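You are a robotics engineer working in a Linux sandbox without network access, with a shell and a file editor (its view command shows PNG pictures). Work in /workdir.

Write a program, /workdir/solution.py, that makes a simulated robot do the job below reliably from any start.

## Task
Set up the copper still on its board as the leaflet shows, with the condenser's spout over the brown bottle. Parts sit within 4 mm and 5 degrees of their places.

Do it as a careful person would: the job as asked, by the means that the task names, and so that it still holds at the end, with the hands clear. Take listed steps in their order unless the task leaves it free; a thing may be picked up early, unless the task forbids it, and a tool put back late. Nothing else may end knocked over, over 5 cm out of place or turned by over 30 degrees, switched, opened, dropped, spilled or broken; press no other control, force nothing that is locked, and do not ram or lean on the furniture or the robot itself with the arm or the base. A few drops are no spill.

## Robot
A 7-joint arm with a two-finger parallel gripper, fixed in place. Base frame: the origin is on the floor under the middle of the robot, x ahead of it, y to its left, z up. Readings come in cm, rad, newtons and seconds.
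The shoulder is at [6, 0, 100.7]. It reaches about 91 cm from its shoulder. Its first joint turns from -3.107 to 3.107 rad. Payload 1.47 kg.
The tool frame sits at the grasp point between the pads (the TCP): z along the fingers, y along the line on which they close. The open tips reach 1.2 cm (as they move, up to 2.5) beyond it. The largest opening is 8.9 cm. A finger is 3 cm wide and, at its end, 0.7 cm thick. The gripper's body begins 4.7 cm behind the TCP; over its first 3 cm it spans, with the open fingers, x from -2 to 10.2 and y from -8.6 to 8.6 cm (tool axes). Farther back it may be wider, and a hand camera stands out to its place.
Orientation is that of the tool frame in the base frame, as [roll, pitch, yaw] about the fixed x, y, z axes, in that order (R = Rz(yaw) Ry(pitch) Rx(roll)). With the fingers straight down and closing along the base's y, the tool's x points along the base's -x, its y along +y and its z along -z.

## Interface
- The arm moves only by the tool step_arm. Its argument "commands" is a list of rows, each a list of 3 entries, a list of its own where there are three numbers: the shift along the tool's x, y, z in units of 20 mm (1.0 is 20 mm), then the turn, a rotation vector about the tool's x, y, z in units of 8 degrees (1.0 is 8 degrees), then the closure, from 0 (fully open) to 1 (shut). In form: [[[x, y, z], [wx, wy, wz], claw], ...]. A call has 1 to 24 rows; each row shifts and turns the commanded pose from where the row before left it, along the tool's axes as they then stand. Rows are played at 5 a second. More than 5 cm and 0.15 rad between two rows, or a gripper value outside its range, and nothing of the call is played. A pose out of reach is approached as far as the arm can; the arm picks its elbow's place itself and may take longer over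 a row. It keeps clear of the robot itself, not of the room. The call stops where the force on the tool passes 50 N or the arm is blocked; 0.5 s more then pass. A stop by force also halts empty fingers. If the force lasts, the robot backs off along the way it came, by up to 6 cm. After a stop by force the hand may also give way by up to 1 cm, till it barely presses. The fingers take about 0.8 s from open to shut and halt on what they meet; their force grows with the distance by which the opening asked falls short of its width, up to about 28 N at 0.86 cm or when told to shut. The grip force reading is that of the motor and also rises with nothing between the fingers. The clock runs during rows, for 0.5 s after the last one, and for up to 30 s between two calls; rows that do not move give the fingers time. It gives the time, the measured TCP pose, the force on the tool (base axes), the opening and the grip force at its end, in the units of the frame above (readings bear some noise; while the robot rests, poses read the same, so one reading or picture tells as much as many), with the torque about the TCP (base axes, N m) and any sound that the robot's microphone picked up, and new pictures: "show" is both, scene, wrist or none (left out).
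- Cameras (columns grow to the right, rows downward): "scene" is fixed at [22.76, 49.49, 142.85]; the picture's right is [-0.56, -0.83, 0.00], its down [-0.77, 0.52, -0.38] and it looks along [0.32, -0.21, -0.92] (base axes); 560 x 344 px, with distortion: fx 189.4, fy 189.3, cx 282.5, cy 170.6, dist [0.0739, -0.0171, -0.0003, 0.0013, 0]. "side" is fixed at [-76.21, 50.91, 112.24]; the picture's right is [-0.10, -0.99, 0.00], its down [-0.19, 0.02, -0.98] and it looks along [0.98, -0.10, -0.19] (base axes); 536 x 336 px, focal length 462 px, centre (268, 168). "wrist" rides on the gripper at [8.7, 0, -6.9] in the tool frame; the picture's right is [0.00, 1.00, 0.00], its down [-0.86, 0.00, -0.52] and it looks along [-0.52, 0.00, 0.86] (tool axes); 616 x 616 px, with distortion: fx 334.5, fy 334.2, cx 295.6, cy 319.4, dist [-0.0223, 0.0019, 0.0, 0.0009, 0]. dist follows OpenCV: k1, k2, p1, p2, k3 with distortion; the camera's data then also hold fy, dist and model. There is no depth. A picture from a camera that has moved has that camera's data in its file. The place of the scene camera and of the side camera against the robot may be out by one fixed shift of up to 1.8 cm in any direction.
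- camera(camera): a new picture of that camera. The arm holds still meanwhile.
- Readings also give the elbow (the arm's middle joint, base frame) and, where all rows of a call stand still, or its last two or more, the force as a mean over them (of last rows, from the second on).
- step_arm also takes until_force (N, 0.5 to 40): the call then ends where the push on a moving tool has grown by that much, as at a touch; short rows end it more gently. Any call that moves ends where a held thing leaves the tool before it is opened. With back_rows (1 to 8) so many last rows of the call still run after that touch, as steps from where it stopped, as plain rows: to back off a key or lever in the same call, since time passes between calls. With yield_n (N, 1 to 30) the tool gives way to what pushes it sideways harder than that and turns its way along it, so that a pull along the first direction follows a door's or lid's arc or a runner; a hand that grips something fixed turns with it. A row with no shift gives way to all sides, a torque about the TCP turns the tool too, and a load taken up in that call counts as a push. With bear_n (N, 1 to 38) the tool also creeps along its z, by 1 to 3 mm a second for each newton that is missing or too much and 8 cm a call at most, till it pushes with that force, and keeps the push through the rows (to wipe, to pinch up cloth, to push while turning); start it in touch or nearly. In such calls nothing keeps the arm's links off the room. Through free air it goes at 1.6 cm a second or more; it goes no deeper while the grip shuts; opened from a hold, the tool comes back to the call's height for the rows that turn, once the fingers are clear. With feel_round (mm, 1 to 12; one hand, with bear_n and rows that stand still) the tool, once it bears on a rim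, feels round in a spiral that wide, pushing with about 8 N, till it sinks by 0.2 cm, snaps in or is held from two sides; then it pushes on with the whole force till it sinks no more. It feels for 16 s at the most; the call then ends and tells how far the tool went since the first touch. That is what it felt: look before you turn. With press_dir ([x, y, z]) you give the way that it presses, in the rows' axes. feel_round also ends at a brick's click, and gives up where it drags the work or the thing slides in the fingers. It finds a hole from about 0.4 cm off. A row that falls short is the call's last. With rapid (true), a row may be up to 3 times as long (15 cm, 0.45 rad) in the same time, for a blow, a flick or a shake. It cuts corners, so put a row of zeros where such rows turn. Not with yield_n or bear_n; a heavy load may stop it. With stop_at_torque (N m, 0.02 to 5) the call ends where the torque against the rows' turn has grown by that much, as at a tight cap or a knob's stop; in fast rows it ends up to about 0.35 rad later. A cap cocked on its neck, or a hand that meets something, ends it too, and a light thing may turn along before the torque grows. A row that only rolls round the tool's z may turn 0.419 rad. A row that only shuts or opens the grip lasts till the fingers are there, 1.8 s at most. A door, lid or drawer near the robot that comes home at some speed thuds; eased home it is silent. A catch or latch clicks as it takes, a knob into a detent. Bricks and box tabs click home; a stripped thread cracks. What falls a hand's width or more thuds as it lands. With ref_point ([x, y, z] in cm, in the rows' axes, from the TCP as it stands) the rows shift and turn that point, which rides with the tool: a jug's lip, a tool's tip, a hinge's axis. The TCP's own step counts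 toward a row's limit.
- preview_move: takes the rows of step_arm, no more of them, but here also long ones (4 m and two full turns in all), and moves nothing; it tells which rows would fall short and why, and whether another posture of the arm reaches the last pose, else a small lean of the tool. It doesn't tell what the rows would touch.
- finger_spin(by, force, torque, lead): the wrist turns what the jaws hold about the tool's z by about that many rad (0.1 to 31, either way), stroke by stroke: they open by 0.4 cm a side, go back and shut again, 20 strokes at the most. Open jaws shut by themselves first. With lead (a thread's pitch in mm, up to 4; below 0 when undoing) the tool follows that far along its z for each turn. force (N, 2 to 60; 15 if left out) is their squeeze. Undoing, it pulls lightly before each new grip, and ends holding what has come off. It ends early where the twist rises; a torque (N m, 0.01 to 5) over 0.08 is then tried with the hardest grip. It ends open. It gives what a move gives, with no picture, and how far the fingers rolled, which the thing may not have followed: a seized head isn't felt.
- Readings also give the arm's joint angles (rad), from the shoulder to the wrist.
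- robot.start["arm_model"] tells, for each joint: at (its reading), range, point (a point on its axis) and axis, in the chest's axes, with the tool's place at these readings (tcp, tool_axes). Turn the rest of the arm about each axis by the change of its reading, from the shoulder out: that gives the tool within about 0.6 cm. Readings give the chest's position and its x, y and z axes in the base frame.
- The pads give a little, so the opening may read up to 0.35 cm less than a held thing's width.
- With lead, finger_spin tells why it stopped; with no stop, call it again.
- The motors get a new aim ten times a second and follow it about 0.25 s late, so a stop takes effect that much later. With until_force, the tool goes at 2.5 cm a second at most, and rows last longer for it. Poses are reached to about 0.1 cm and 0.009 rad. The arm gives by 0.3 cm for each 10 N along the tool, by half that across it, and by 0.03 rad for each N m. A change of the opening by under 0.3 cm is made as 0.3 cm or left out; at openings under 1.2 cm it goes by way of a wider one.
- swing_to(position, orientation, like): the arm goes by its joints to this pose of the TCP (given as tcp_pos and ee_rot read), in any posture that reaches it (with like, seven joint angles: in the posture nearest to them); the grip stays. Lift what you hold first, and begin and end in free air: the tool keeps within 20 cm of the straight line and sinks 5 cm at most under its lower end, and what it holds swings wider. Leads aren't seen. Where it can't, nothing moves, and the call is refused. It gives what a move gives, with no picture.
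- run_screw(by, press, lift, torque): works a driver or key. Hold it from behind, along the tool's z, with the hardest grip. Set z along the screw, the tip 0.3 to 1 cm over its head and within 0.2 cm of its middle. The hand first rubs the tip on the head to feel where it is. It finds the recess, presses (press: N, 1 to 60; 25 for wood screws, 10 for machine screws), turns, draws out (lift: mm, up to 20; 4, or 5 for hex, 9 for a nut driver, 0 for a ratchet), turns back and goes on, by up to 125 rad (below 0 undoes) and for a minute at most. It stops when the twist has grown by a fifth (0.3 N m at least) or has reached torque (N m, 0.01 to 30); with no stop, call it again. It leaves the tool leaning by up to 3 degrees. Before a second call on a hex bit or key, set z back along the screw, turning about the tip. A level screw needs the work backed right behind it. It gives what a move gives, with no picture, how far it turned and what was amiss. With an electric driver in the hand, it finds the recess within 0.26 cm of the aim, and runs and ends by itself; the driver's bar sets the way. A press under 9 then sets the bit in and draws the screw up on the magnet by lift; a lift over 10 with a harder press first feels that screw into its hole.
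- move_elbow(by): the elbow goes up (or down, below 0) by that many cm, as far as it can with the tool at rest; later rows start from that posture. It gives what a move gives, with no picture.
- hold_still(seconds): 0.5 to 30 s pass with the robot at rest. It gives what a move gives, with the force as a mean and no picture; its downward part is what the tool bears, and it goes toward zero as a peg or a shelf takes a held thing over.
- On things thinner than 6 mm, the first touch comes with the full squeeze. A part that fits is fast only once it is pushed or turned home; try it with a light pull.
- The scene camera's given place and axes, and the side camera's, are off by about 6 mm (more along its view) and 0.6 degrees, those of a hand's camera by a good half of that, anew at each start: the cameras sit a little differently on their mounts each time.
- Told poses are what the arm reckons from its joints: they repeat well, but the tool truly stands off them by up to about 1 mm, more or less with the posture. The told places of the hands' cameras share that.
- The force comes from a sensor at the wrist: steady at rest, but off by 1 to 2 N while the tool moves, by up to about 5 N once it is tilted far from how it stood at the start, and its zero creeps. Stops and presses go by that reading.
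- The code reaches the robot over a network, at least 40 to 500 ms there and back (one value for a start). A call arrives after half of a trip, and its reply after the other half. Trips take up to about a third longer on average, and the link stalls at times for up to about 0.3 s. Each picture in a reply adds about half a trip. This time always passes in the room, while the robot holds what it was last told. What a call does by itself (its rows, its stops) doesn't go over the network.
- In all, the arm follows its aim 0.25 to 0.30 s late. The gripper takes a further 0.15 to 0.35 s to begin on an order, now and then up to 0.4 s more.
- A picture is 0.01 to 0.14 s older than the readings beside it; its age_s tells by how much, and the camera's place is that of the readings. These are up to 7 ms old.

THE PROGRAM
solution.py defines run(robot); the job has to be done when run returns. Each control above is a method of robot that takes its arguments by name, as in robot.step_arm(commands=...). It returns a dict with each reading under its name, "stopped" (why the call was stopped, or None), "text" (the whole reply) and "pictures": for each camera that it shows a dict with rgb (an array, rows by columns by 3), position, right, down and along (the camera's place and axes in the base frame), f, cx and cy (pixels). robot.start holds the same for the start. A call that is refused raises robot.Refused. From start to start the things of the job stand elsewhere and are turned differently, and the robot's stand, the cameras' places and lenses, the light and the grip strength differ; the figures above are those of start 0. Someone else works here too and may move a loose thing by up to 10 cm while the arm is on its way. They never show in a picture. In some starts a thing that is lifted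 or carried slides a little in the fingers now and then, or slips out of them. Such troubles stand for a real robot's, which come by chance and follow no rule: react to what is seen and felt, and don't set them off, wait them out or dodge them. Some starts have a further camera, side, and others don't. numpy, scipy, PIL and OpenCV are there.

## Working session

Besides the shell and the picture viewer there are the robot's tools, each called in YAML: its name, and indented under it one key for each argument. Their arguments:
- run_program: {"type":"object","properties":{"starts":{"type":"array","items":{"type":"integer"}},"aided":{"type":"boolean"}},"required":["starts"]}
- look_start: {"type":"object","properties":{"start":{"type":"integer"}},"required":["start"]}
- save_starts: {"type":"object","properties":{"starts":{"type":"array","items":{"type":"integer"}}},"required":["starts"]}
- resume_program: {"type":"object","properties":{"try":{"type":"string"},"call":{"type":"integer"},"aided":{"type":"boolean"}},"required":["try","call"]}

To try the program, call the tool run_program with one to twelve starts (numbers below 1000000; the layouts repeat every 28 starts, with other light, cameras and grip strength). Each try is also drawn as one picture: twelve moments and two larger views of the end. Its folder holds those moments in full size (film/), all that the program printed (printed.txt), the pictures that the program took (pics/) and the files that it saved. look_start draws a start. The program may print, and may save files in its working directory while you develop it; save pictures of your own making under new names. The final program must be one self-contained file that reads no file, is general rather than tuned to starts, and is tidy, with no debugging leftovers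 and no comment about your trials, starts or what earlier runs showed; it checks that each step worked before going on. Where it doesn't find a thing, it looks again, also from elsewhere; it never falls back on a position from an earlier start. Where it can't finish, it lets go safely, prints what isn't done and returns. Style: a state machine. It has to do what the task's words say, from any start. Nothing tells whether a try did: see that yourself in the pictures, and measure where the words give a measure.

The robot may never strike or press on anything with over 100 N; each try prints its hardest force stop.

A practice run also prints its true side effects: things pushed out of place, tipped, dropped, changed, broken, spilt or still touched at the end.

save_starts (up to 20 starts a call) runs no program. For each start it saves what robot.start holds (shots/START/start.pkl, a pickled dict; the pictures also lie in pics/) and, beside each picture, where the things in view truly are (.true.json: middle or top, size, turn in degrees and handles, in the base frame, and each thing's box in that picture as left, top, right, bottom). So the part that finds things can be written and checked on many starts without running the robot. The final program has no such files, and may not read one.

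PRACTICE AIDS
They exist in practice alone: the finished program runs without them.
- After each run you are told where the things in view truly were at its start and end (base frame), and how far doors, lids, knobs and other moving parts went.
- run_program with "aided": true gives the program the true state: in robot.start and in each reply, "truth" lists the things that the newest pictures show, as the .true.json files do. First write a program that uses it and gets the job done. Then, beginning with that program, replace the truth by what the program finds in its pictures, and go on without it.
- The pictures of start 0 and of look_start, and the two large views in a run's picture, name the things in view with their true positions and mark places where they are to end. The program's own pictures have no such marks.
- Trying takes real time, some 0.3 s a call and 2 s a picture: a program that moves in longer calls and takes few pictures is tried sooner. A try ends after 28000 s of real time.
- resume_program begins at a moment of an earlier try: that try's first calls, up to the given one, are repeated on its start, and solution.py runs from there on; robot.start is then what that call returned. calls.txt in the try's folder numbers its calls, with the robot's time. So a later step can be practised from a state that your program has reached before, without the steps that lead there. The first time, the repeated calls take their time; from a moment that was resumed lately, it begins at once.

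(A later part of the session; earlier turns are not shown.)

```bash
cd /workdir; cat src/50_find.py src/55_bench.py src/60_arm.py
```

```text
# ---------------------------------------------------------------------------
# Finding things
# ---------------------------------------------------------------------------

def edge_match(thing, views, others=(), shifts=np.zeros((1, 3))):
    """How well the thing's contour lies on edges, for each shift of the thing."""
    total, count = np.zeros(len(shifts)), 12
    for view in views:
        points, normal = visible_contour(view, thing, others)
        stride = 1 + len(points) * len(shifts) // 150000
        direction = np.round(np.arctan2(normal[::stride, 1], normal[::stride, 0]) * BINS / np.pi).astype(int) % BINS
        pixels = view.pixel(view.project(thing.pose(points[::stride]) + shifts[:, None]))
        total += stride * view.edges()[direction, pixels].sum(1) / 127
        count += len(points)
    return total / count


def colour_match(thing, views, others=()):
    """How much of the thing's visible face has its own colours."""
    total, count = 0.0, 4.0
    for view in views:
        points, materials, area = thing.shape.face(thing.pose.local(view.pose.p))
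        points = thing.pose(points)
        area = area * in_sight(view, points, others)
        total += area @ view.colours()[view.pixel(view.project(points)), materials]
        count += area.sum()
    return total / count


def match(thing, views, others=()):
    return float(np.sqrt(max(edge_match(thing, views, others)[0], 0) * colour_match(thing, views, others)))


def slide(things, views, others, span, axes=np.eye(3)):
    """Each thing shifted within span to where its contour matches best; the best match first."""
    step = max(2.2 * min(norm(view.pose.p - things[0].centre) / view.K[0, 0] for view in views), max(span) / 20)
    shifts = np.array(list(itertools.product(*[step * np.arange(-int(half / step), int(half / step) + 1)
                                               for half in span]))) @ axes.T
    scores = np.array([edge_match(thing, views, others, shifts) for thing in things])
    return [Thing(things[i].shape, things[i].pose.shifted(shifts[scores[i].argmax()]))
            for i in np.argsort(-scores.max(1))]


def snap(thing, views, slack, others=(), span=(1.0, 1.0, 0), turns=(0,), axes=np.eye(3), about=UP):
    """Shift a thing within span and turn it to where its contour matches best, then refine it."""
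    turned = [Thing(thing.shape, thing.pose.turned(rotation(about * turn), thing.centre)) for turn in turns]
    return refine(slide(turned, views, others, span, axes)[0], views, slack, others, axes=axes)


def share_in_sight(thing, view, others):
    whole = len(thing.shape.contour(thing.pose.local(view.pose.p))[0])
    return len(visible_contour(view, thing, others)[0]) / max(whole, 1)


def best_views(thing, views, others, count):
    """The views that show most of the thing, and largest."""
    return sorted(views, key=lambda view: -share_in_sight(thing, view, others) / norm(view.pose.p - thing.centre))[:count]


def resting(shape, turn):
    """The shape's pose when turned and let down onto the ground, with its middle over the origin."""
    pose = Pose(R=rotation(turn))
    return pose.shifted(-pose(shape.centre) * [1, 1, 0] - UP * pose(shape.skin)[:, 2].min())


def fallen_rests(shape):
    """The ways in which a shape can lie, or lean on something."""
    if shape is PIPE:
        turns = [vec(side * np.pi / 2, 0, 0) for side in (-1, 1)]
    else:
        outline = np.vstack([solid.outline for solid in shape.solids])
        hull = ConvexHull(np.vstack([outline, outline * [-1, 1]]))
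        turns = [vec(0, lean, 0) for lean in rad([20, 40])]
        turns += [vec(0, np.arctan2(out, -up), 0) for (out, up, _), ends in zip(hull.equations, hull.simplices)
                  if out > -1e-6 and up > -0.7 and norm(np.subtract(*hull.points[ends])) > 1.0]
    return [resting(shape, turn) for turn in turns]


class Evidence:
    """Cells in a box above the table, and how much each looks like each material from all sides."""

    def __init__(self, views, frame, low, high, cell):
        self.frame, self.low, self.cell = frame, vec(*low), cell
        ticks = [np.arange(a, b, cell) for a, b in zip(low, high)]
        self.cells = frame(np.stack(np.meshgrid(*ticks, indexing="ij"), -1)).transpose(2, 0, 1, 3)
        total, count = np.float32(0.5 * np.log(0.1)), 0.5
        for view in views:
            uv = view.project(self.cells)
            seen = view.shows(uv)[..., None]
            total = total + np.log(view.colours()[view.pixel(uv)].astype(np.float32) + 0.1) * seen
            count = count + seen
        self.likeness = np.ascontiguousarray((np.exp(total / count) - 0.1).transpose(3, 0, 1, 2), np.float32)

    def explain(self, thing):
        """Clear the cells that a known thing accounts for."""
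        self.likeness[:, thing.distance(self.cells, 0.8) < 0.7] = 0

    @staticmethod
    def probes(shape, rest):
        """Points that should have the shape's colours (weight above 0) and points round it that should not."""
        points, normals, rows = rest(shape.skin), shape.normals @ rest.R.T, []
        for material in np.unique(shape.materials):
            own = np.flatnonzero((shape.materials == material) & (normals[:, 2] > -0.5))
            chosen = np.random.default_rng(0).permutation(own)[:50]
            halo = points[chosen] + 1.4 * normals[chosen]
            halo = halo[shape.distance(rest.local(halo), 1.0) > 0.9]
            for group, weight in ((points[chosen] - 0.2 * normals[chosen], 1.0), (halo, -0.5)):
                rows += [(*point, material, weight * np.sqrt(len(own)) / len(chosen)) for point in group]
        rows = np.array(rows, np.float32)
        return rows[:, :3], rows[:, 3].astype(int), rows[:, 4] / np.maximum(rows[:, 4], 0).sum()

    def candidates(self, shape, rests, spins, count):
        """The likeliest things of that shape, each in one of the resting poses and turned on the table."""
        levels, rows, columns = self.likeness.shape[1:]
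        rim = int((norm(np.ptp(shape.bounds.box, axis=0)) + 2) / self.cell) + 1
        padded = np.pad(self.likeness, ((0, 0), (0, 0), (rim, rim), (rim, rim)))
        poses, scores = [], []
        for rest in rests:
            points, materials, weights = self.probes(shape, rest)
            for yaw in np.arange(spins) * 2 * np.pi / spins:
                spin = Pose.upright((0, 0, 0), yaw)
                cells = np.round((spin(points) - UP * self.low[2]) / self.cell).astype(int) + [rim, rim, 0]
                poses.append(spin @ rest)
                scores.append(sum(weight * padded[material, min(max(k, 0), levels - 1), i:i + rows, j:j + columns]
                                  for (i, j, k), material, weight in zip(cells.tolist(), materials, weights)))
        scores, found, reach = np.array(scores), [], int(np.ceil(1.6 / self.cell))
        least = max(0.3 * scores.max(), 0.02)
        while len(found) < count and scores.max() > least:
            r, i, j = np.unravel_index(scores.argmax(), scores.shape)
            found.append(Thing(shape, self.frame @ poses[r].shifted(vec(*(self.low[:2] + self.cell * vec(i, j)), 0))))
            alike = [shape is not BOARD or abs(wrap(pose.yaw - poses[r].yaw)) < rad(30) for pose in poses]
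            scores[alike, max(i - reach, 0):i + reach + 1, max(j - reach, 0):j + reach + 1] = 0
        return found


# ---------------------------------------------------------------------------
# What is known of the table
# ---------------------------------------------------------------------------

# How far a fit may shift along, and turn about, x, y and z.
STANDING = (0.5, 0.5, 0, 0, 0, 0)
STANDING_KEYED = (0.5, 0.5, 0, 0, 0, 0.08)
TUMBLED = (0.5, 0.5, 0.5, 0.15, 0.15, 0.15)
IN_HAND = (0.3, 0.02, 0.3, 0.01, 0.06, 0.01)
# How well a fit has to match the pictures.
SURE, LIKELY, DOUBTFUL = 0.38, 0.28, 0.2


def find_board(views, height, around):
    """The board's pose, or None."""
    evidence = Evidence(views, Pose(around * [1, 1, 0] + UP * height), (-60, -60, 0), (60, 60, 11.5), 0.9)
    boards = [snap(board, views, (1, 1, 0.7, 0, 0, 0.06), span=(1.4, 1.4, 1.0), turns=rad([-4, -2, 0, 2, 4]))
              for board in evidence.candidates(BOARD, [Pose()], 60, 3)]
    best = max(boards, key=lambda board: match(board, views), default=None)
    return best.pose if best and match(best, views) > 0.38 else None


def with_spout(body, views, others):
    """The cup whose body is given, turned so that its spout lies where the views show it."""
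    poses = [body.pose @ Pose.upright((0, 0, 0), yaw) for yaw in rad(np.arange(0, 360, 6))]
    tints = [colour_match(Thing(SPOUT, pose), views, [body, *others]) for pose in poses]
    poses = [poses[i] @ Pose.upright((0, 0, 0), yaw) for i in np.argsort(tints)[-3:] for yaw in rad([-2, 0, 2])]
    return Thing(CUP, max(poses, key=lambda pose: match(Thing(SPOUT, pose), views, [body, *others])))


class Bench:
    """The board, what stands round it, and the parts whose places are known."""

    def __init__(self, frame):
        self.things = {}
        self.cluttered = True  # whether unknown things may stand on the table
        self.set_board(frame)
        self.set_leaflet(frame @ Pose((6, -10, 0), rotation(vec(0, LEAFLET_LEAN, 0))))

    def set_board(self, frame):
        self.frame = frame
        self.things.update({name: Thing(shape, frame @ Pose(at)) for name, (shape, at) in FITTINGS.items()})

    def set_leaflet(self, pose):
        self.things.update(leaflet=Thing(LEAFLET, pose), foot=Thing(LEAFLET_FOOT, Pose.upright(pose.p, pose.yaw)))

    def others(self, *names):
        return [thing for name, thing in self.things.items() if name not in names]

    def obstacles(self, *names):
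        ground = CLUTTER if self.cluttered else TABLE
        return self.others(*names) + [Thing(ground, self.frame), Thing(SURROUNDINGS, self.frame)]

    def missing(self):
        return [part for part in PARTS.values() if part.name not in self.things]

    def bases(self, part):
        return ("head", "coil") if part.shape is PIPE else (part.base,)

    def place(self, part):
        """Where the part belongs, given where its base stands."""
        base = self.things[part.base].pose
        if part.shape is PIPE:
            head, coil = (self.things[name].pose(UP * self.things[name].shape.height) for name in self.bases(part))
            yaw = np.arctan2(*(coil - head)[1::-1])
            middle = (head + coil) / 2 * [1, 1, 0] + UP * (base.p[2] + part.seat)
            return Pose.upright(middle - level(yaw, PIPE_SPAN / 2), yaw)
        mouth = base(UP * (part.seat + part.depth) + WELL * (part.shape is DIAL))
        return Pose.upright(mouth - UP * part.depth, self.frame.yaw - np.pi / 2)

    def measure_fixtures(self, views):
        board = snap(Thing(BOARD, self.frame), views, (1, 1, 0.7, 0, 0, 0.04), span=(0.8, 0.8, 0.8))
        self.set_board(board.pose)
        self.set_leaflet(snap(self.things["leaflet"], views, (0.5, 0.5, 0, 0, 0, 0.03), [board],
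                              span=(3, 7, 0), turns=rad(np.arange(-5, 6))).pose)

    def refitted(self, name, views, span=0.5):
        """The known thing fitted to new views, or None if they don't show it near its place."""
        thing, others = self.things[name], self.others(name)
        keyed = name in PARTS and PARTS[name].keyed
        slack = TUMBLED if thing.pose.lean > rad(8) else STANDING_KEYED if keyed else STANDING
        fit = snap(thing, views, slack, others, (span, span, 0))
        return fit if match(fit, views, others) > DOUBTFUL else None

    def gone(self, names, view):
        """Those of the things that the view should show but doesn't."""
        return [name for name in names if name in self.things
                and share_in_sight(self.things[name], view, self.others(name)) > 0.7
                and not self.refitted(name, [view])]

    def guesses(self, part, evidence, views, fallen):
        """Fits of a part to the places where the evidence is best."""
        known, fits = self.others(), []
        shape = CUP_BODY if part.shape is CUP else part.shape
        if fallen:
            rests = fallen_rests(shape)
            places = evidence.candidates(shape, [rest.shifted(UP * lift) for rest in rests for lift in (0, 1.2)], 12, 8)
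            for place in [place for place in places if not self.taken(place)][:4]:
                foot = place.centre * [1, 1, 0] + UP * (self.frame.p[2] + 0.7)
                near = [other for other in known if other.distance(place.centre, 15.0) < 15]
                rough = [Thing(shape, Pose.upright(foot, yaw) @ rest) for rest in rests
                         for yaw in rad(np.arange(0, 360, 20))[:1 if rest.lean > 3 else None]]
                for thing in slide(rough, best_views(place, views, near, 3), near, (1.5, 1.5, 0.9))[:6]:
                    fits.append(refine(refine(thing, views, TUMBLED, near), views, TUMBLED, near))
            return [thing for thing in fits if thing.pose.lean > rad(24)]
        if shape is PIPE:
            rough = evidence.candidates(PIPE, [Pose(UP * -RACK.bounds.box[0, 2])], 60, 3)
            return [snap(thing, views, STANDING_KEYED, known, turns=rad([-3, 0, 3])) for thing in rough]
        for lift in (0, PLANK.height):
            for thing in evidence.candidates(shape, [Pose(UP * lift)], 1, 6):
                if not lift or self.things["plank"].distance(thing.pose.p, 1.0) < 0.3:
                    fits.append(snap(thing, views, STANDING, known))
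        return fits

    def taken(self, thing):
        """Whether a known part stands at the thing's place."""
        return any(name in PARTS and other.shape is not STOVE and norm((thing.centre - other.centre)[:2]) < 2.2
                   for name, other in self.things.items())

    def overlaps(self, thing):
        skin = thing.pose(thing.shape.skin)
        return self.taken(thing) or any(np.mean(other.distance(skin, 0.0) < -0.3) > 0.15 for other in self.others())

    def accept(self, part, thing, views):
        self.things[part.name] = with_spout(thing, views, self.others()) if thing.shape is CUP_BODY else thing
        if part.shape is PIPE and "rack" not in self.things:
            self.things["rack"] = Thing(RACK, thing.pose)

    def search(self, views, needed=SURE, near=None):
        """Look for the missing parts, first standing, then fallen. Returns the doubtful finds, the best first."""
        middle, reach = (vec(-1.5, 0), vec(24.5, 40)) if near is None else (self.frame.local(near)[:2], vec(6, 6))
        evidence = Evidence(views, self.frame, (*(middle - reach), 0), (*(middle + reach), 12.5), 0.6)
        for thing in self.others():
            evidence.explain(thing)
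        options = []
        for fallen in (False, False, True):
            options += [(match(thing, views, self.others()), part, thing)
                        for part in self.missing() for thing in self.guesses(part, evidence, views, fallen)]
            options.sort(key=lambda option: -option[0])
            for score, part, thing in options:
                settled = fallen or part.shape is not DIAL  # on its point, it looks much as it does leaning
                if score > needed and settled and part.name not in self.things and not self.overlaps(thing):
                    self.accept(part, thing, views)
                    evidence.explain(self.things[part.name])
        return [(part, thing) for score, part, thing in options
                if score > DOUBTFUL and part.name not in self.things and not self.overlaps(thing)]


# ---------------------------------------------------------------------------
# The arm
# ---------------------------------------------------------------------------

FINGERS_DOWN = np.diag([1.0, -1.0, -1.0])


def hand_pose(point, heading, tilt=0.0, roll=0.0):
    """The camera's side of the hand faces heading, and the fingers lean that way by tilt."""
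    return Pose(point, rotation(UP * heading) @ rotation(vec(0, -tilt, 0)) @ rotation(vec(roll, 0, 0)) @ FINGERS_DOWN)


def hand_angles(pose):
    """Heading, tilt and roll of a hand pose."""
    R = pose.R
    return vec(np.arctan2(R[1, 0], R[0, 0]), np.arcsin(R[2, 0]), np.arctan2(-R[2, 1], -R[2, 2]))


def hand_balls(width):
    """The hand as balls (x, y, z, radius) in the tool frame; the fingers' corners have no radius."""
    half, tip = width / 2, finger_reach(width)
    balls = [(9.35, 0, -8.0, 2.1), (6.8, 0, -9.6, 1.6), (-3.8, 0, -9.8, 2.0), (-3.8, 0, -12.6, 2.0)]
    balls += [(0, y, -6.9, 2.3) for y in (-2.2, 0, 2.2)]
    balls += [(*level(angle, 3.4)[:2], -9.7, 1.8) for angle in rad(np.arange(0, 360, 36))]
    balls += [(0, 0, z, 5.2) for z in (-13, -16, -19, -22, -25)]
    base, knuckle, body = vec(half + 0.6, tip - 4.4), vec(4.1 + 0.8 * half, -4 - 0.5 * half), vec(3.2, -8.5)
    links = [base, (2 * base + knuckle) / 3, (base + 2 * knuckle) / 3, knuckle, (knuckle + body) / 2]
    for side in (-1, 1):
        balls += [(x, side * (half + y), tip - z, 0) for x in (-1.5, -0.5, 0.5, 1.5)
                  for y, z in ((0, 0), (0.7, 0), (0, 1.1), (1.3, 1.1), (0, 2.3), (1.4, 2.3), (0, 3.5), (1.55, 3.5))]
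        balls += [(x, side * y, z, 1.2) for x in (-0.8, 0.8) for y, z in links]
    return np.array(balls)


class Kinematics:
    """The arm's joints, with the elbow kept straight above the line to the wrist."""

    MOVING = [0, 1, 3, 4, 5, 6]
    LINK_RADIUS = 6.0

    def __init__(self, start):
        model = start["arm_model"]
        chest = Pose(start["chest position"], np.array(start["chest axes"]).T)
        self.at, self.range = np.array(model["at"]), np.array(model["range"])
        self.points = chest(model["point"])
        self.axes = unit(np.array(model["axis"]) @ chest.R.T)
        self.tool = chest @ Pose(model["tcp"], np.array(model["tool_axes"]).T)
        self.shoulder = self.points[1]
        self.stretch = norm(self.points[3] - self.shoulder) + norm(self.points[5] - self.points[3])

    def azimuth(self, point):
        return np.arctan2(point[..., 1] - self.shoulder[1], point[..., 0] - self.shoulder[0])

    def around(self, azimuth, radius, height):
        return self.shoulder * [1, 1, 0] + level(azimuth, radius) + UP * height

    def forward(self, joints):
        """For rows of joint angles: the TCP, the tool's axes, and each joint's point and axis."""
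        R, p = np.tile(np.eye(3), (len(joints), 1, 1)), np.zeros((len(joints), 3))
        points, axes = [], []
        for point, axis, angle in zip(self.points, self.axes, (joints - self.at).T):
            points.append(R @ point + p)
            axes.append(R @ axis)
            K = np.cross(np.eye(3), axis)
            R = R @ (np.eye(3) + np.sin(angle)[:, None, None] * K + (1 - np.cos(angle))[:, None, None] * (K @ K))
            p = points[-1] - R @ point
        return R @ self.tool.p + p, R @ self.tool.R, np.stack(points, 1), np.stack(axes, 1)

    def solve(self, places, frames):
        """Joint angles for tool poses, how much reach (cm) each has to spare, and points along the forearm."""
        joints = np.tile(vec(0, 0.3, 0, 1.8, 0, 1.3, 0), (len(places), 1))
        joints[:, 0] = self.azimuth(places - 25 * frames[:, :, 2])
        joints[:, 6] = wrap(joints[:, 0] - np.arctan2(frames[:, 0, 1], -frames[:, 1, 1]))
        for _ in range(14):
            p, R, points, axes = self.forward(joints)
            miss = np.c_[places - p, 20 * Rotation.from_matrix(frames @ R.transpose(0, 2, 1)).as_rotvec()]
            if norm(miss).max() < 0.02:
                break
            J = np.concatenate([np.cross(axes, p[:, None] - points), 20 * axes], 2)[:, self.MOVING]
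            step = np.linalg.solve(J @ J.transpose(0, 2, 1) + np.eye(6), J @ miss[..., None])[..., 0]
            joints[:, self.MOVING] += step * np.minimum(1, 0.5 / np.abs(step).max(1, initial=1e-9))[:, None]
        joints[:, 6] = wrap(joints[:, 6])
        spare = np.minimum.reduce([
            self.stretch - norm(points[:, 5] - self.shoulder) - 0.7,
            20 * (np.minimum(joints - self.range[:, 0], self.range[:, 1] - joints).min(1) - 0.2),
            20 * (joints[:, 5] - 0.15),
            20 * (1.4 - np.abs(joints[:, 4]))])
        forearm = points[:, 5, None] - np.arange(0, 31, 5)[:, None] * axes[:, 4, None]
        return joints, np.where(norm(miss) < 0.1, spare, -1.0), forearm

    def turning(self, a, b):
        """The change of the hand's angles from a to b, the way round that the last joint allows."""
        start, end, bearing = hand_angles(a), hand_angles(b), self.azimuth(np.array([a.p, b.p]))
        change = wrap(end - start)
        if abs(change[0]) > 0.3:
            change[0] = wrap(end[0] - bearing[1]) + wrap(bearing[1] - bearing[0]) - wrap(start[0] - bearing[0])
        return change

    def between(self, a, b, spacing=2.0, turn=0.12, eased=False):
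        """Poses on the straight way from a to b."""
        start, change = hand_angles(a), self.turning(a, b)
        count = int(np.ceil(max(norm(b.p - a.p) / spacing, norm(change) / turn, 1e-6)))
        pace = np.ones(count)
        if eased:
            pace = np.minimum(np.minimum(np.arange(count + 2) + 1, np.arange(count + 2, 0, -1)), 3.0)
        return [hand_pose(a.p + s * (b.p - a.p), *(start + s * change)) for s in np.cumsum(pace) / pace.sum()]


class Arm:
    """Sends moves to the robot and keeps its last readings."""

    def __init__(self, robot):
        self.robot, self.kin, self.mount = robot, Kinematics(robot.start), Mount()
        self.read(robot.start)
        self.aim = self.pose
        self.opening = OPEN

    def read(self, reply):
        self.reply = reply
        self.pose = Pose(reply["tcp_pos"], Rotation.from_euler("xyz", reply["ee_rot"]).as_matrix())
        self.width = reply["grip_width"]
        self.force, self.torque = vec(*reply["wrist_force"]), vec(*reply["torque"])
        self.joints = vec(*reply["joint angles"])
        if reply["stopped"]:
            self.aim = self.pose
        return not reply["stopped"]

    def follow(self, poses, **options):
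        """Go through the poses; False if the robot stopped short."""
        claw = float(np.clip(1 - self.opening / OPEN, 0, 1))
        for first in range(0, len(poses), 24):
            rows = []
            for pose in poses[first:first + 24]:
                step = self.aim.inverse() @ pose
                rows.append([(step.p / 2).tolist(), (Rotation.from_matrix(step.R).as_rotvec() / rad(8)).tolist(), claw])
                self.aim = pose
            if not self.read(self.robot.step_arm(commands=rows, **options)):
                return False
        return True

    def travel(self, stops, spacing=3.5):
        """Go by straight lines from stop to stop."""
        legs = zip([self.aim] + stops, stops)
        return self.follow([pose for a, b in legs for pose in self.kin.between(a, b, spacing, 0.13, eased=True)])

    def creep(self, goal, spacing, force):
        """Go straight and slowly; False if the hand met something."""
        return self.follow(self.kin.between(self.aim, goal, spacing, 0.02) + [goal], until_force=force)

    def swing(self, pose):
        """Go to a pose in free air by the joints, ending with the elbow up."""
        joints = self.kin.solve(pose.p[None], pose.R[None])[0][0]
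        self.aim = pose
        return self.read(self.robot.swing_to(position=pose.p.tolist(), like=joints.tolist(),
                                             orientation=Rotation.from_matrix(pose.R).as_euler("xyz").tolist()))

    def grip(self, opening):
        self.opening = float(np.clip(opening, 0, OPEN))
        return self.follow([self.aim])

    def look(self):
        picture = self.robot.camera(camera="wrist")["pictures"]["wrist"]
        return View(picture, self.pose, self.width, self.mount)
```

```bash
cd /workdir; cat src/70_plan.py src/75_grips.py src/80_job.py src/90_run.py
```

```text
# ---------------------------------------------------------------------------
# Planning
# ---------------------------------------------------------------------------

ROOMY = 3.0
CAMERA = Pose((8.7, 0, -6.9), [[0, -0.857, -0.516], [1, 0, 0], [0, -0.516, 0.857]])


def stacked(poses):
    return np.array([pose.p for pose in poses]), np.array([pose.R for pose in poses])


def backed(hand, by):
    return hand.shifted(-by * hand.axis)


def clearance(points, radii, obstacles):
    """For each obstacle and each row of balls, the least gap between them, ROOMY at the most."""
    gaps = np.full((len(obstacles), *points.shape[:2]), ROOMY)
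    for thing, own in zip(obstacles, gaps):
        local = thing.pose.local(points)
        near = thing.shape.bounds.distance(local) - radii < ROOMY
        if near.any():
            size = np.broadcast_to(radii, near.shape)[near]
            own[near] = thing.shape.distance(local[near], ROOMY + size.max()) - size
    return np.minimum(gaps.min(2), ROOMY)


class Planner:
    """Finds poses and ways for the hand, given as balls with what it holds, among obstacles."""

    def __init__(self, kin, balls, obstacles):
        self.kin, self.balls, self.obstacles = kin, balls, obstacles

    def gaps(self, poses):
        places, frames = stacked(poses)
        points = places[:, None] + self.balls[:, :3] @ frames.transpose(0, 2, 1)
        return clearance(points, self.balls[:, 3], self.obstacles)

    def rate(self, poses, reserve=0.0):
        """For each pose: the least gap (-inf if out of reach), and a cost for tight gaps and awkward postures."""
        joints, spare, forearm = self.kin.solve(*stacked(poses))
        gaps, able = np.full((len(self.obstacles), len(poses)), -np.inf), np.flatnonzero(spare > reserve)
        if len(able):
            gaps[:, able] = np.minimum(self.gaps([poses[i] for i in able]),
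                                       clearance(forearm[able], np.array(self.kin.LINK_RADIUS), self.obstacles))
        awkward = np.maximum(1 - spare / 4, 0) + (joints[:, 6] / 2.2) ** 4 + joints[:, 4] ** 2
        return gaps.min(0), awkward + 3 * np.sum(np.maximum(1 - gaps / 2, 0) ** 3, 0)

    def effort(self, a, b):
        return np.hypot(norm(b.p - a.p), 20 * norm(self.kin.turning(a, b))) + 4

    def crossroads(self, ends):
        """Poses above the ends, and drawn in toward the robot, through which a way may lead."""
        poses = []
        for end, other in (ends, ends[::-1]):
            azimuth, radius = self.kin.azimuth(end.p), norm((end.p - self.kin.shoulder)[:2])
            heights = [h for h in self.kin.shoulder[2] + np.arange(-14, 17, 5) if h > end.p[2] + 2]
            poses += [backed(end, by) for by in (4, 8, 14)] + [end.shifted(UP * by) for by in (3, 7)]
            for height, drawn in itertools.product([end.p[2]] + heights, (0, 7, 16)):
                if radius - drawn > 33 or (drawn == 0 and height > end.p[2]):
                    point = self.kin.around(azimuth, radius - drawn, height)
                    poses += [Pose(point, end.R), Pose(point, other.R), hand_pose(point, azimuth, rad(15))]
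        return poses

    def route(self, start, goal, margin=2.0):
        """The stops of a short way from start to goal that keeps the margin, or None."""
        nodes = [start, goal] + self.crossroads([start, goal])
        gaps = self.rate(nodes)[0]
        nodes = nodes[:2] + [node for node, gap in zip(nodes[2:], gaps[2:]) if gap >= margin]
        costs = np.array([[self.effort(a, b) if i < j else 0 for j, b in enumerate(nodes)]
                          for i, a in enumerate(nodes)])
        tight = [(end.p, gap - 0.2) for end, gap in zip(nodes, np.maximum(gaps[:2], -15))]
        checked = set()
        for _ in range(400):
            before = dijkstra(costs, directed=False, indices=1, return_predecessors=True)[1]
            if before[0] < 0:
                break
            way = [0]
            while way[-1] != 1:
                way.append(before[way[-1]])
            for i, j in zip(way, way[1:]):
                if (i, j) not in checked:
                    poses = self.kin.between(nodes[i], nodes[j], 1.5)
                    needed = [min(margin, *(gap + 0.15 * norm(pose.p - p) for p, gap in tight)) for pose in poses]
                    if (self.rate(poses)[0] < needed).any():
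                        costs[i, j] = costs[j, i] = 0
                        break
                    checked.add((i, j))
            else:
                return [nodes[i] for i in way[1:]]
        return None

    def vantages(self, target, distance, heading, tilt):
        """Hand poses that show the target from about that distance, the nearest to these angles first."""
        poses, costs = [], []
        for turn, lean, scale, above in itertools.product(
                rad(np.arange(-100, 101, 20)), rad(np.arange(-15, 61, 15)), (0.85, 1, 1.2), rad([-5, 10, 25])):
            hand = hand_pose(target, heading + turn, lean)
            camera = hand @ CAMERA
            poses.append(hand.shifted(target - camera(scale * distance * vec(0, -np.sin(above), np.cos(above)))))
            costs.append(turn ** 2 + 2 * (lean - tilt) ** 2 + 8 * (scale - 1) ** 2 + 3 * (above - rad(10)) ** 2)
        gaps, awkward = self.rate(poses, 0.5)
        return [poses[i] for i in np.argsort(np.array(costs) + 0.3 * awkward) if gaps[i] >= 2.5]

    def hover(self, pose, least):
        """The pose raised by least or more, till it is clear of everything."""
        poses = [pose.shifted(UP * (least + more)) for more in np.arange(0, 6.1, 0.5)]
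        gaps = np.minimum(self.rate(poses)[0], 1.8)
        return poses[int(np.argmax(gaps > gaps.max() - 0.1))]


# ---------------------------------------------------------------------------
# Choosing a grip
# ---------------------------------------------------------------------------

HEADINGS = rad(np.arange(0, 360, 10))
TILTS = rad([-30, -15, 0, 10, 20, 30, 40, 50, 60, 70, 80])
HOVER = 6.0


@dataclass
class Handling:
    """A way to move a part: by which hold, with the hand where in the part's frame, and to which pose."""
    hold: Hold
    hand: Pose
    goal: Pose
    cost: float


def hand_on(hold, heading, tilt):
    """The hand's pose in the part's frame with the pads just above the hold's lower end, and how far they bear."""
    tip = finger_reach(hold.width)
    entry = vec(-1.4 * np.clip(tilt / rad(45), -1, 1), 0, tip - np.clip(abs(tilt) / rad(35) - 1.3, 0, 0.9))
    low = hold.low + (1.5 - abs(entry[0])) * abs(np.sin(tilt)) + (tip - entry[2]) * np.cos(tilt)
    hand = hand_pose((hold.out, 0, low), heading, tilt)
    return hand @ Pose(vec(0, hold.aside, 0) - entry), hold.high - low


def descent_costs(kin, hands, hold, obstacles):
    """What it costs to come down to each hand pose and to work the fingers there; inf where that can't be done."""
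    costs, able = np.zeros(len(hands)), np.arange(len(hands))
    for width, back, least in ((hold.opening, 0, 0.1), (hold.width, 0, 0.05), (hold.opening, HOVER / 2, 0.3),
                               (hold.opening, HOVER, 0.5)):
        if len(able):
            planner = Planner(kin, hand_balls(width), obstacles)
            gaps, cost = planner.rate([backed(hands[i], back) for i in able], 0.5)
            costs[able] += np.where(gaps >= least, cost / 3, np.inf)
            able = able[gaps >= least]
    return costs


def grips(kin, part, pose, obstacles):
    """The ways to take a part at that pose: hold, heading and tilt in the part's frame, hand, cost."""
    found = []
    for hold in part.holds:
        options = []
        for heading, tilt in itertools.product(HEADINGS, TILTS):
            hand, bearing = hand_on(hold, heading, tilt)
            _, world_tilt, roll = hand_angles(pose @ hand)
            if abs(roll) < rad(20) and abs(world_tilt) < rad(76):
                cost = hold.cost + (tilt / rad(45) - 0.35) ** 2 + (roll / rad(12)) ** 2 + max(1.2 - bearing, 0)
                options.append((hold, heading, tilt, hand, cost + 4 * (hold.out > 0) * np.cos(heading) ** 2))
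        if options:
            hands = [option[3] for option in options]
            itself = Planner(kin, hand_balls(hold.opening), [Thing(part.shape, Pose())])
            costs = descent_costs(kin, [pose @ hand for hand in hands], hold, obstacles)
            found += [(*option[:4], option[4] + cost) for option, cost, gap in zip(options, costs, itself.gaps(hands)[0])
                      if np.isfinite(cost) and gap > 0.05]
    return found


def handlings(kin, part, pose, place, obstacles):
    """The ways to take a part at pose and to stand it at place, the best first."""
    taken, found = grips(kin, part, pose, obstacles), []
    for hold in part.holds:
        own = [grip for grip in taken if grip[0] is hold]
        ends = list(itertools.product(HEADINGS, sorted({grip[2] for grip in own})))
        costs = dict(zip(ends, descent_costs(kin, [place @ hand_on(hold, *end)[0] for end in ends], hold, obstacles)))
        for _, heading, tilt, hand, cost in own:
            start = hand_angles(pose @ hand)[0]
            for end in [heading] if part.keyed else HEADINGS:
                if np.isfinite(costs[end, tilt]):
                    found.append(Handling(hold, hand, place @ Pose.upright((0, 0, 0), end - heading),
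                                          cost + costs[end, tilt] + 0.1 * abs(wrap(place.yaw + end - start))))
    return sorted(found, key=lambda handling: handling.cost)


def laden_balls(width, held):
    """The hand's balls, and points on the thing that it holds (given in the tool frame)."""
    skin = held.pose(held.shape.skin)
    skin = skin[np.unique(np.round(skin / 1.2), axis=0, return_index=True)[1]]
    return np.vstack([hand_balls(width), np.c_[skin, np.zeros(len(skin))]])


# ---------------------------------------------------------------------------
# The job
# ---------------------------------------------------------------------------

# Where to look for the board from: turns of the arm about its shoulder, round after round.
LOOKOUTS = rad([[-5, 25, 55], [70, 40, 10], [-20, -45, -70], [85, 110, 135]])
# Where to look for the parts: x and y in the board's frame, the hand's heading against the board, its tilt.
SURVEYS = ([(-8, -24, -60, 30), (-4, -24, 20, 20), (-12, 0, 0, 15), (-2, 0, 70, 30),
            (6, 22, 50, 35), (-8, 24, -30, 20), (4, 12, -50, 30)],
           [(10, 26, 0, 40), (-10, 26, 60, 20), (-12, 10, -60, 20), (0, -4, 0, 40),
            (-12, -10, 60, 20), (0, -18, -30, 40), (-8, -30, -20, 10)])
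# Sideways shifts (cm) with which to try again where a part lands on a rim.
NUDGES = [vec(0, 0, 0)] + [level(angle, size) for size in (0.15, 0.3) for angle in rad([0, 180, 90, 270])]
TOUCH, PUSH = 4.0, 7.0  # N
SEATED = 0.35


class Job:
    """A state machine: each state is a method that does one step, checks it and returns the next state."""

    def __init__(self, robot):
        self.arm = Arm(robot)
        self.bench = None
        self.placed = []
        self.part = self.handling = None
        self.held = None  # the thing in the fingers, in the tool frame
        self.views = []
        self.lost = []  # where parts were last seen
        self.tries = Counter()
        self.problem = None

    def run(self):
        state = self.find_board
        while state:
            try:
                state = state()
            except Exception as error:
                state = self.fail(f"{type(error).__name__} in {state.__name__}: {error}") if not self.problem else None

    # Helpers

    def fail(self, problem):
        self.problem = problem
        return self.give_up

    def again(self, what, limit):
        """Count a try; False once there have been too many."""
        self.tries[what] += 1
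        return self.tries[what] <= limit

    def planner(self):
        if self.held:
            return Planner(self.arm.kin, laden_balls(self.arm.width, self.held), self.bench.obstacles())
        return Planner(self.arm.kin, hand_balls(self.arm.opening), self.bench.obstacles())

    def go(self, *goals):
        """Go to the first of the goals to which there is a free way."""
        planner = self.planner()
        for margin, goal in itertools.product((2.0, 0.8), goals):
            way = planner.route(self.arm.aim, goal, margin)
            if way:
                return self.arm.travel(way)
        return False

    def look_at(self, target, distance, heading, tilt):
        """A list with a picture of the target, empty if the hand finds no place to take it from."""
        return [self.arm.look()] if self.go(*self.planner().vantages(target, distance, heading, tilt)[:4]) else []

    def look_round(self, target, distance):
        bearing = self.arm.kin.azimuth(target)
        return sum((self.look_at(target, distance, bearing + rad(turn), rad(tilt))
                    for turn, tilt in ((-70, 5), (0, 45), (70, 5))), [])

    def loose(self):
        return [name for name in PARTS if name not in self.placed]

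    def lose(self, names):
        self.lost += [self.bench.things.pop(name).centre for name in names]
        return self.look_again

    def held_thing(self, hand):
        return Thing(self.held.shape, hand @ self.held.pose)

    # Finding things

    def find_board(self):
        arm, kin = self.arm, self.arm.kin
        if not self.again("board", len(LOOKOUTS)):
            return self.fail("the board is nowhere to be seen")
        high = kin.shoulder[2] + 17
        arm.travel([arm.aim.shifted(UP * max(high - arm.aim.p[2], 0))])
        turns = LOOKOUTS[self.tries["board"] - 1]
        for turn in sorted(turns, reverse=bool(kin.azimuth(arm.aim.p) > turns[1])):
            arm.swing(hand_pose(kin.around(turn, 44, high), turn, rad(31)))
            self.views.append(arm.look())
        height = table_height(calibrate(arm.mount, self.views))
        frame = height and find_board(self.views, height, kin.around(turns[1], 45, 0))
        if not frame:
            return self.find_board
        self.bench = Bench(frame)
        return self.survey

    def survey(self):
        bench, first = self.bench, not self.tries["survey"]
        stops = SURVEYS[self.tries["survey"] % len(SURVEYS)]
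        self.tries["survey"] += 1
        bench.cluttered, views = True, []
        self.arm.grip(OPEN)
        if (bench.frame.local(self.arm.aim.p)[1] > 0) != (stops[0][1] > 0):
            stops = stops[::-1]
        for x, y, heading, tilt in stops:
            views += self.look_at(bench.frame((x, y, 3)), 34, bench.frame.yaw + rad(heading), rad(tilt))
        if first:
            calibrate(self.arm.mount, self.views + views)
            bench.measure_fixtures(self.views + views)
        self.views = views
        return self.identify

    def look_again(self):
        """Look round the places where parts were last seen."""
        if not self.again("lost", 12):
            return self.fail("parts keep getting lost")
        self.bench.cluttered = True
        self.go(backed(self.arm.aim, 3))
        self.arm.grip(OPEN)
        self.views = sum((self.look_round(place, 32) for place in self.lost[:3]), [])
        self.lost = []
        return self.identify

    def identify(self):
        """Find the missing parts in the last pictures, and look closely at the doubtful ones."""
        bench, seen = self.bench, []
        for part, thing in bench.search(self.views):
            if part.name not in bench.things and len(seen) < 4 and all(norm(thing.centre - p) > 3 for p in seen):
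                seen.append(thing.centre)
                bench.search(self.look_round(thing.centre, 25), LIKELY, thing.centre)
        if bench.missing() and self.again(("missing", bench.missing()[0].name), 2):
            return self.survey
        bench.cluttered, self.views = False, []
        return self.choose

    # Moving a part

    def choose(self):
        bench = self.bench
        if not self.loose():
            return self.inspect
        part = self.part = PARTS[self.loose()[0]]
        if part.name not in bench.things:
            return self.fail(f"the {part.name} is nowhere to be seen")
        if not self.again(part.name, 8):
            return self.fail(f"the {part.name} doesn't get to its place")
        options = handlings(self.arm.kin, part, bench.things[part.name].pose, bench.place(part),
                            bench.obstacles(part.name))
        if not options:
            return self.fail(f"the hand has no room to take the {part.name}")
        self.handling = options[0]
        return self.approach

    def approach(self):
        """Come near in two steps, and see each time that the part and its neighbours are where they were."""
        arm, bench, name, handling = self.arm, self.bench, self.part.name, self.handling
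        arm.opening = handling.hold.opening
        heading, tilt, _ = hand_angles(bench.things[name].pose @ handling.hand)
        views = self.look_at(bench.things[name].centre, 27, heading + rad(30), tilt)
        gone = bench.gone(self.loose(), views[0]) if views else []
        if gone:
            return self.lose(gone)
        if not self.go(backed(bench.things[name].pose @ handling.hand, HOVER)):
            return self.choose
        views.append(arm.look())
        fit = bench.refitted(name, views[-1:]) and bench.refitted(name, views)
        if not fit:
            return self.lose([name])
        bench.things[name] = fit
        return self.grasp

    def grasp(self):
        arm, hold, thing = self.arm, self.handling.hold, self.bench.things[self.part.name]
        hand = thing.pose @ self.handling.hand
        if arm.travel([backed(hand, HOVER - 1)]) and arm.creep(hand, 0.4, TOUCH):
            arm.grip(hold.width + 0.5)
            arm.grip(hold.width - 1.1)
            if abs(arm.width - hold.width + 0.1) < 0.45:
                pose = arm.pose.inverse() @ self.bench.things.pop(self.part.name).pose
                self.held = Thing(thing.shape, pose.shifted(-vec(0, pose((hold.out, 0, hold.low))[1], 0)))
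                return self.lift
        arm.grip(hold.opening)
        arm.travel([backed(hand, HOVER)])
        return self.lose([self.part.name])

    def lift(self):
        rise = 2.8 if self.part.shape is PIPE else 0.8
        self.arm.creep(self.arm.aim.shifted(UP * rise), 0.4, 20)
        return self.carry if self.holding() else self.dropped

    def holding(self):
        return abs(self.arm.width - self.handling.hold.width + 0.1) < 0.6

    def dropped(self):
        self.lost.append(self.held_thing(self.arm.pose).centre * [1, 1, 0] + UP * self.bench.frame.p[2])
        self.held = None
        return self.look_again

    def seated_hand(self):
        """The hand's pose when what it holds sits in its place."""
        place = self.bench.place(self.part)
        yaw = place.yaw if self.part.keyed else self.handling.goal.yaw
        return Pose.upright(place.p, yaw) @ self.held.pose.inverse()

    def peeks(self, view, side):
        """Poses to one side of the part's place from which its base shows past it, the best first."""
        bench, planner = self.bench, self.planner()
        hover = planner.hover(self.seated_hand(), self.part.depth + 2)
        heading = hand_angles(hover)[0]
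        poses = [hover.shifted(level(heading, -back) + level(heading + np.pi / 2, side * aside) + UP * up)
                 for back in (-3, 1, 5, 9) for aside in (3, 7) for up in (0, 4)]
        poses = [pose for pose, gap in zip(poses, planner.rate(poses, 0.3)[0]) if gap > 1.2]

        def worth(pose):
            shares = [share_in_sight(bench.things[name], view.imagined(pose), bench.others(name) + [self.held_thing(pose)])
                      for name in bench.bases(self.part)]
            return min(shares) - 0.02 * norm(pose.p - hover.p)
        return sorted(poses, key=worth, reverse=True)

    def carry(self):
        """Bring the part near its place, and take a picture of it and its base from either side."""
        first, self.views = self.arm.look(), []
        for side in (-1, 1):
            arrived = self.go(*self.peeks(first, side)[:3])
            if not self.holding():
                return self.dropped
            if arrived:
                self.views.append(self.arm.look())
        return self.align if self.views else self.fail(f"there is no way to carry the {self.part.name} to its place")

    def align(self):
        """Measure how the part sits in the fingers and where its base stands."""
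        bench = self.bench
        riding = [view.imagined(Pose()) for view in self.views]
        fit = snap(self.held, riding, IN_HAND, span=(0.8, 0, 0.8), turns=rad([-8, -4, 0, 4, 8]), about=vec(0, 1, 0))
        if edge_match(fit, riding)[0] > 1.5 * edge_match(self.held, riding)[0]:
            self.held = fit
        for view in self.views:
            view.cover(self.held_thing(view.tool))
        for name in bench.bases(self.part):
            fit = bench.refitted(name, self.views)
            if not fit:
                return self.fail(f"the {name} is not in its place")
            bench.things[name] = fit
        return self.seat

    def seat(self):
        """Lower the part till it bears. It is seated if it has gone in by its depth."""
        arm, depth, hand = self.arm, self.part.depth, self.seated_hand()
        hover = self.planner().hover(hand, depth + 2)
        if self.go(hover):
            for nudge in NUDGES:
                aim = hand.shifted(nudge)
                arm.travel([aim.shifted(UP * (depth + 0.5))], 1.2)
                arm.creep(aim.shifted(UP * -0.6), 0.12, PUSH)
                if not self.holding():
                    return self.dropped
                if arm.pose.p[2] - hand.p[2] < SEATED:
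                    return self.release
            arm.travel([hover])
        if not self.holding():
            return self.dropped
        return self.carry if self.again(("seat", self.part.name), 2) else self.fail(f"the {self.part.name} won't go in")

    def release(self):
        arm = self.arm
        thing = self.held_thing(arm.pose)
        self.bench.things[self.part.name] = Thing(thing.shape, Pose.upright(self.bench.place(self.part).p, thing.pose.yaw))
        arm.grip(self.handling.hold.opening)
        self.held = None
        arm.travel([backed(arm.aim, HOVER)], 1.5)
        return self.check

    def check(self):
        bench, name = self.bench, self.part.name
        fit = bench.refitted(name, [self.arm.look()])
        if not fit or norm((fit.pose.p - bench.place(self.part).p)[:2]) > 0.4:
            return self.lose([name])
        bench.things[name] = fit
        self.placed.append(name)
        return self.choose

    # Ending

    def inspect(self):
        return self.withdraw

    def give_up(self):
        print(f"Not done: {', '.join(self.loose())}. Reason: {self.problem}.")
        return None

    def withdraw(self):
        kin = self.arm.kin
        azimuth = kin.azimuth(self.bench.frame.p)
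        self.go(hand_pose(kin.around(azimuth, 34, kin.shoulder[2] + 15), azimuth, rad(10)))
        return None


def run(robot):
    Job(robot).run()
```

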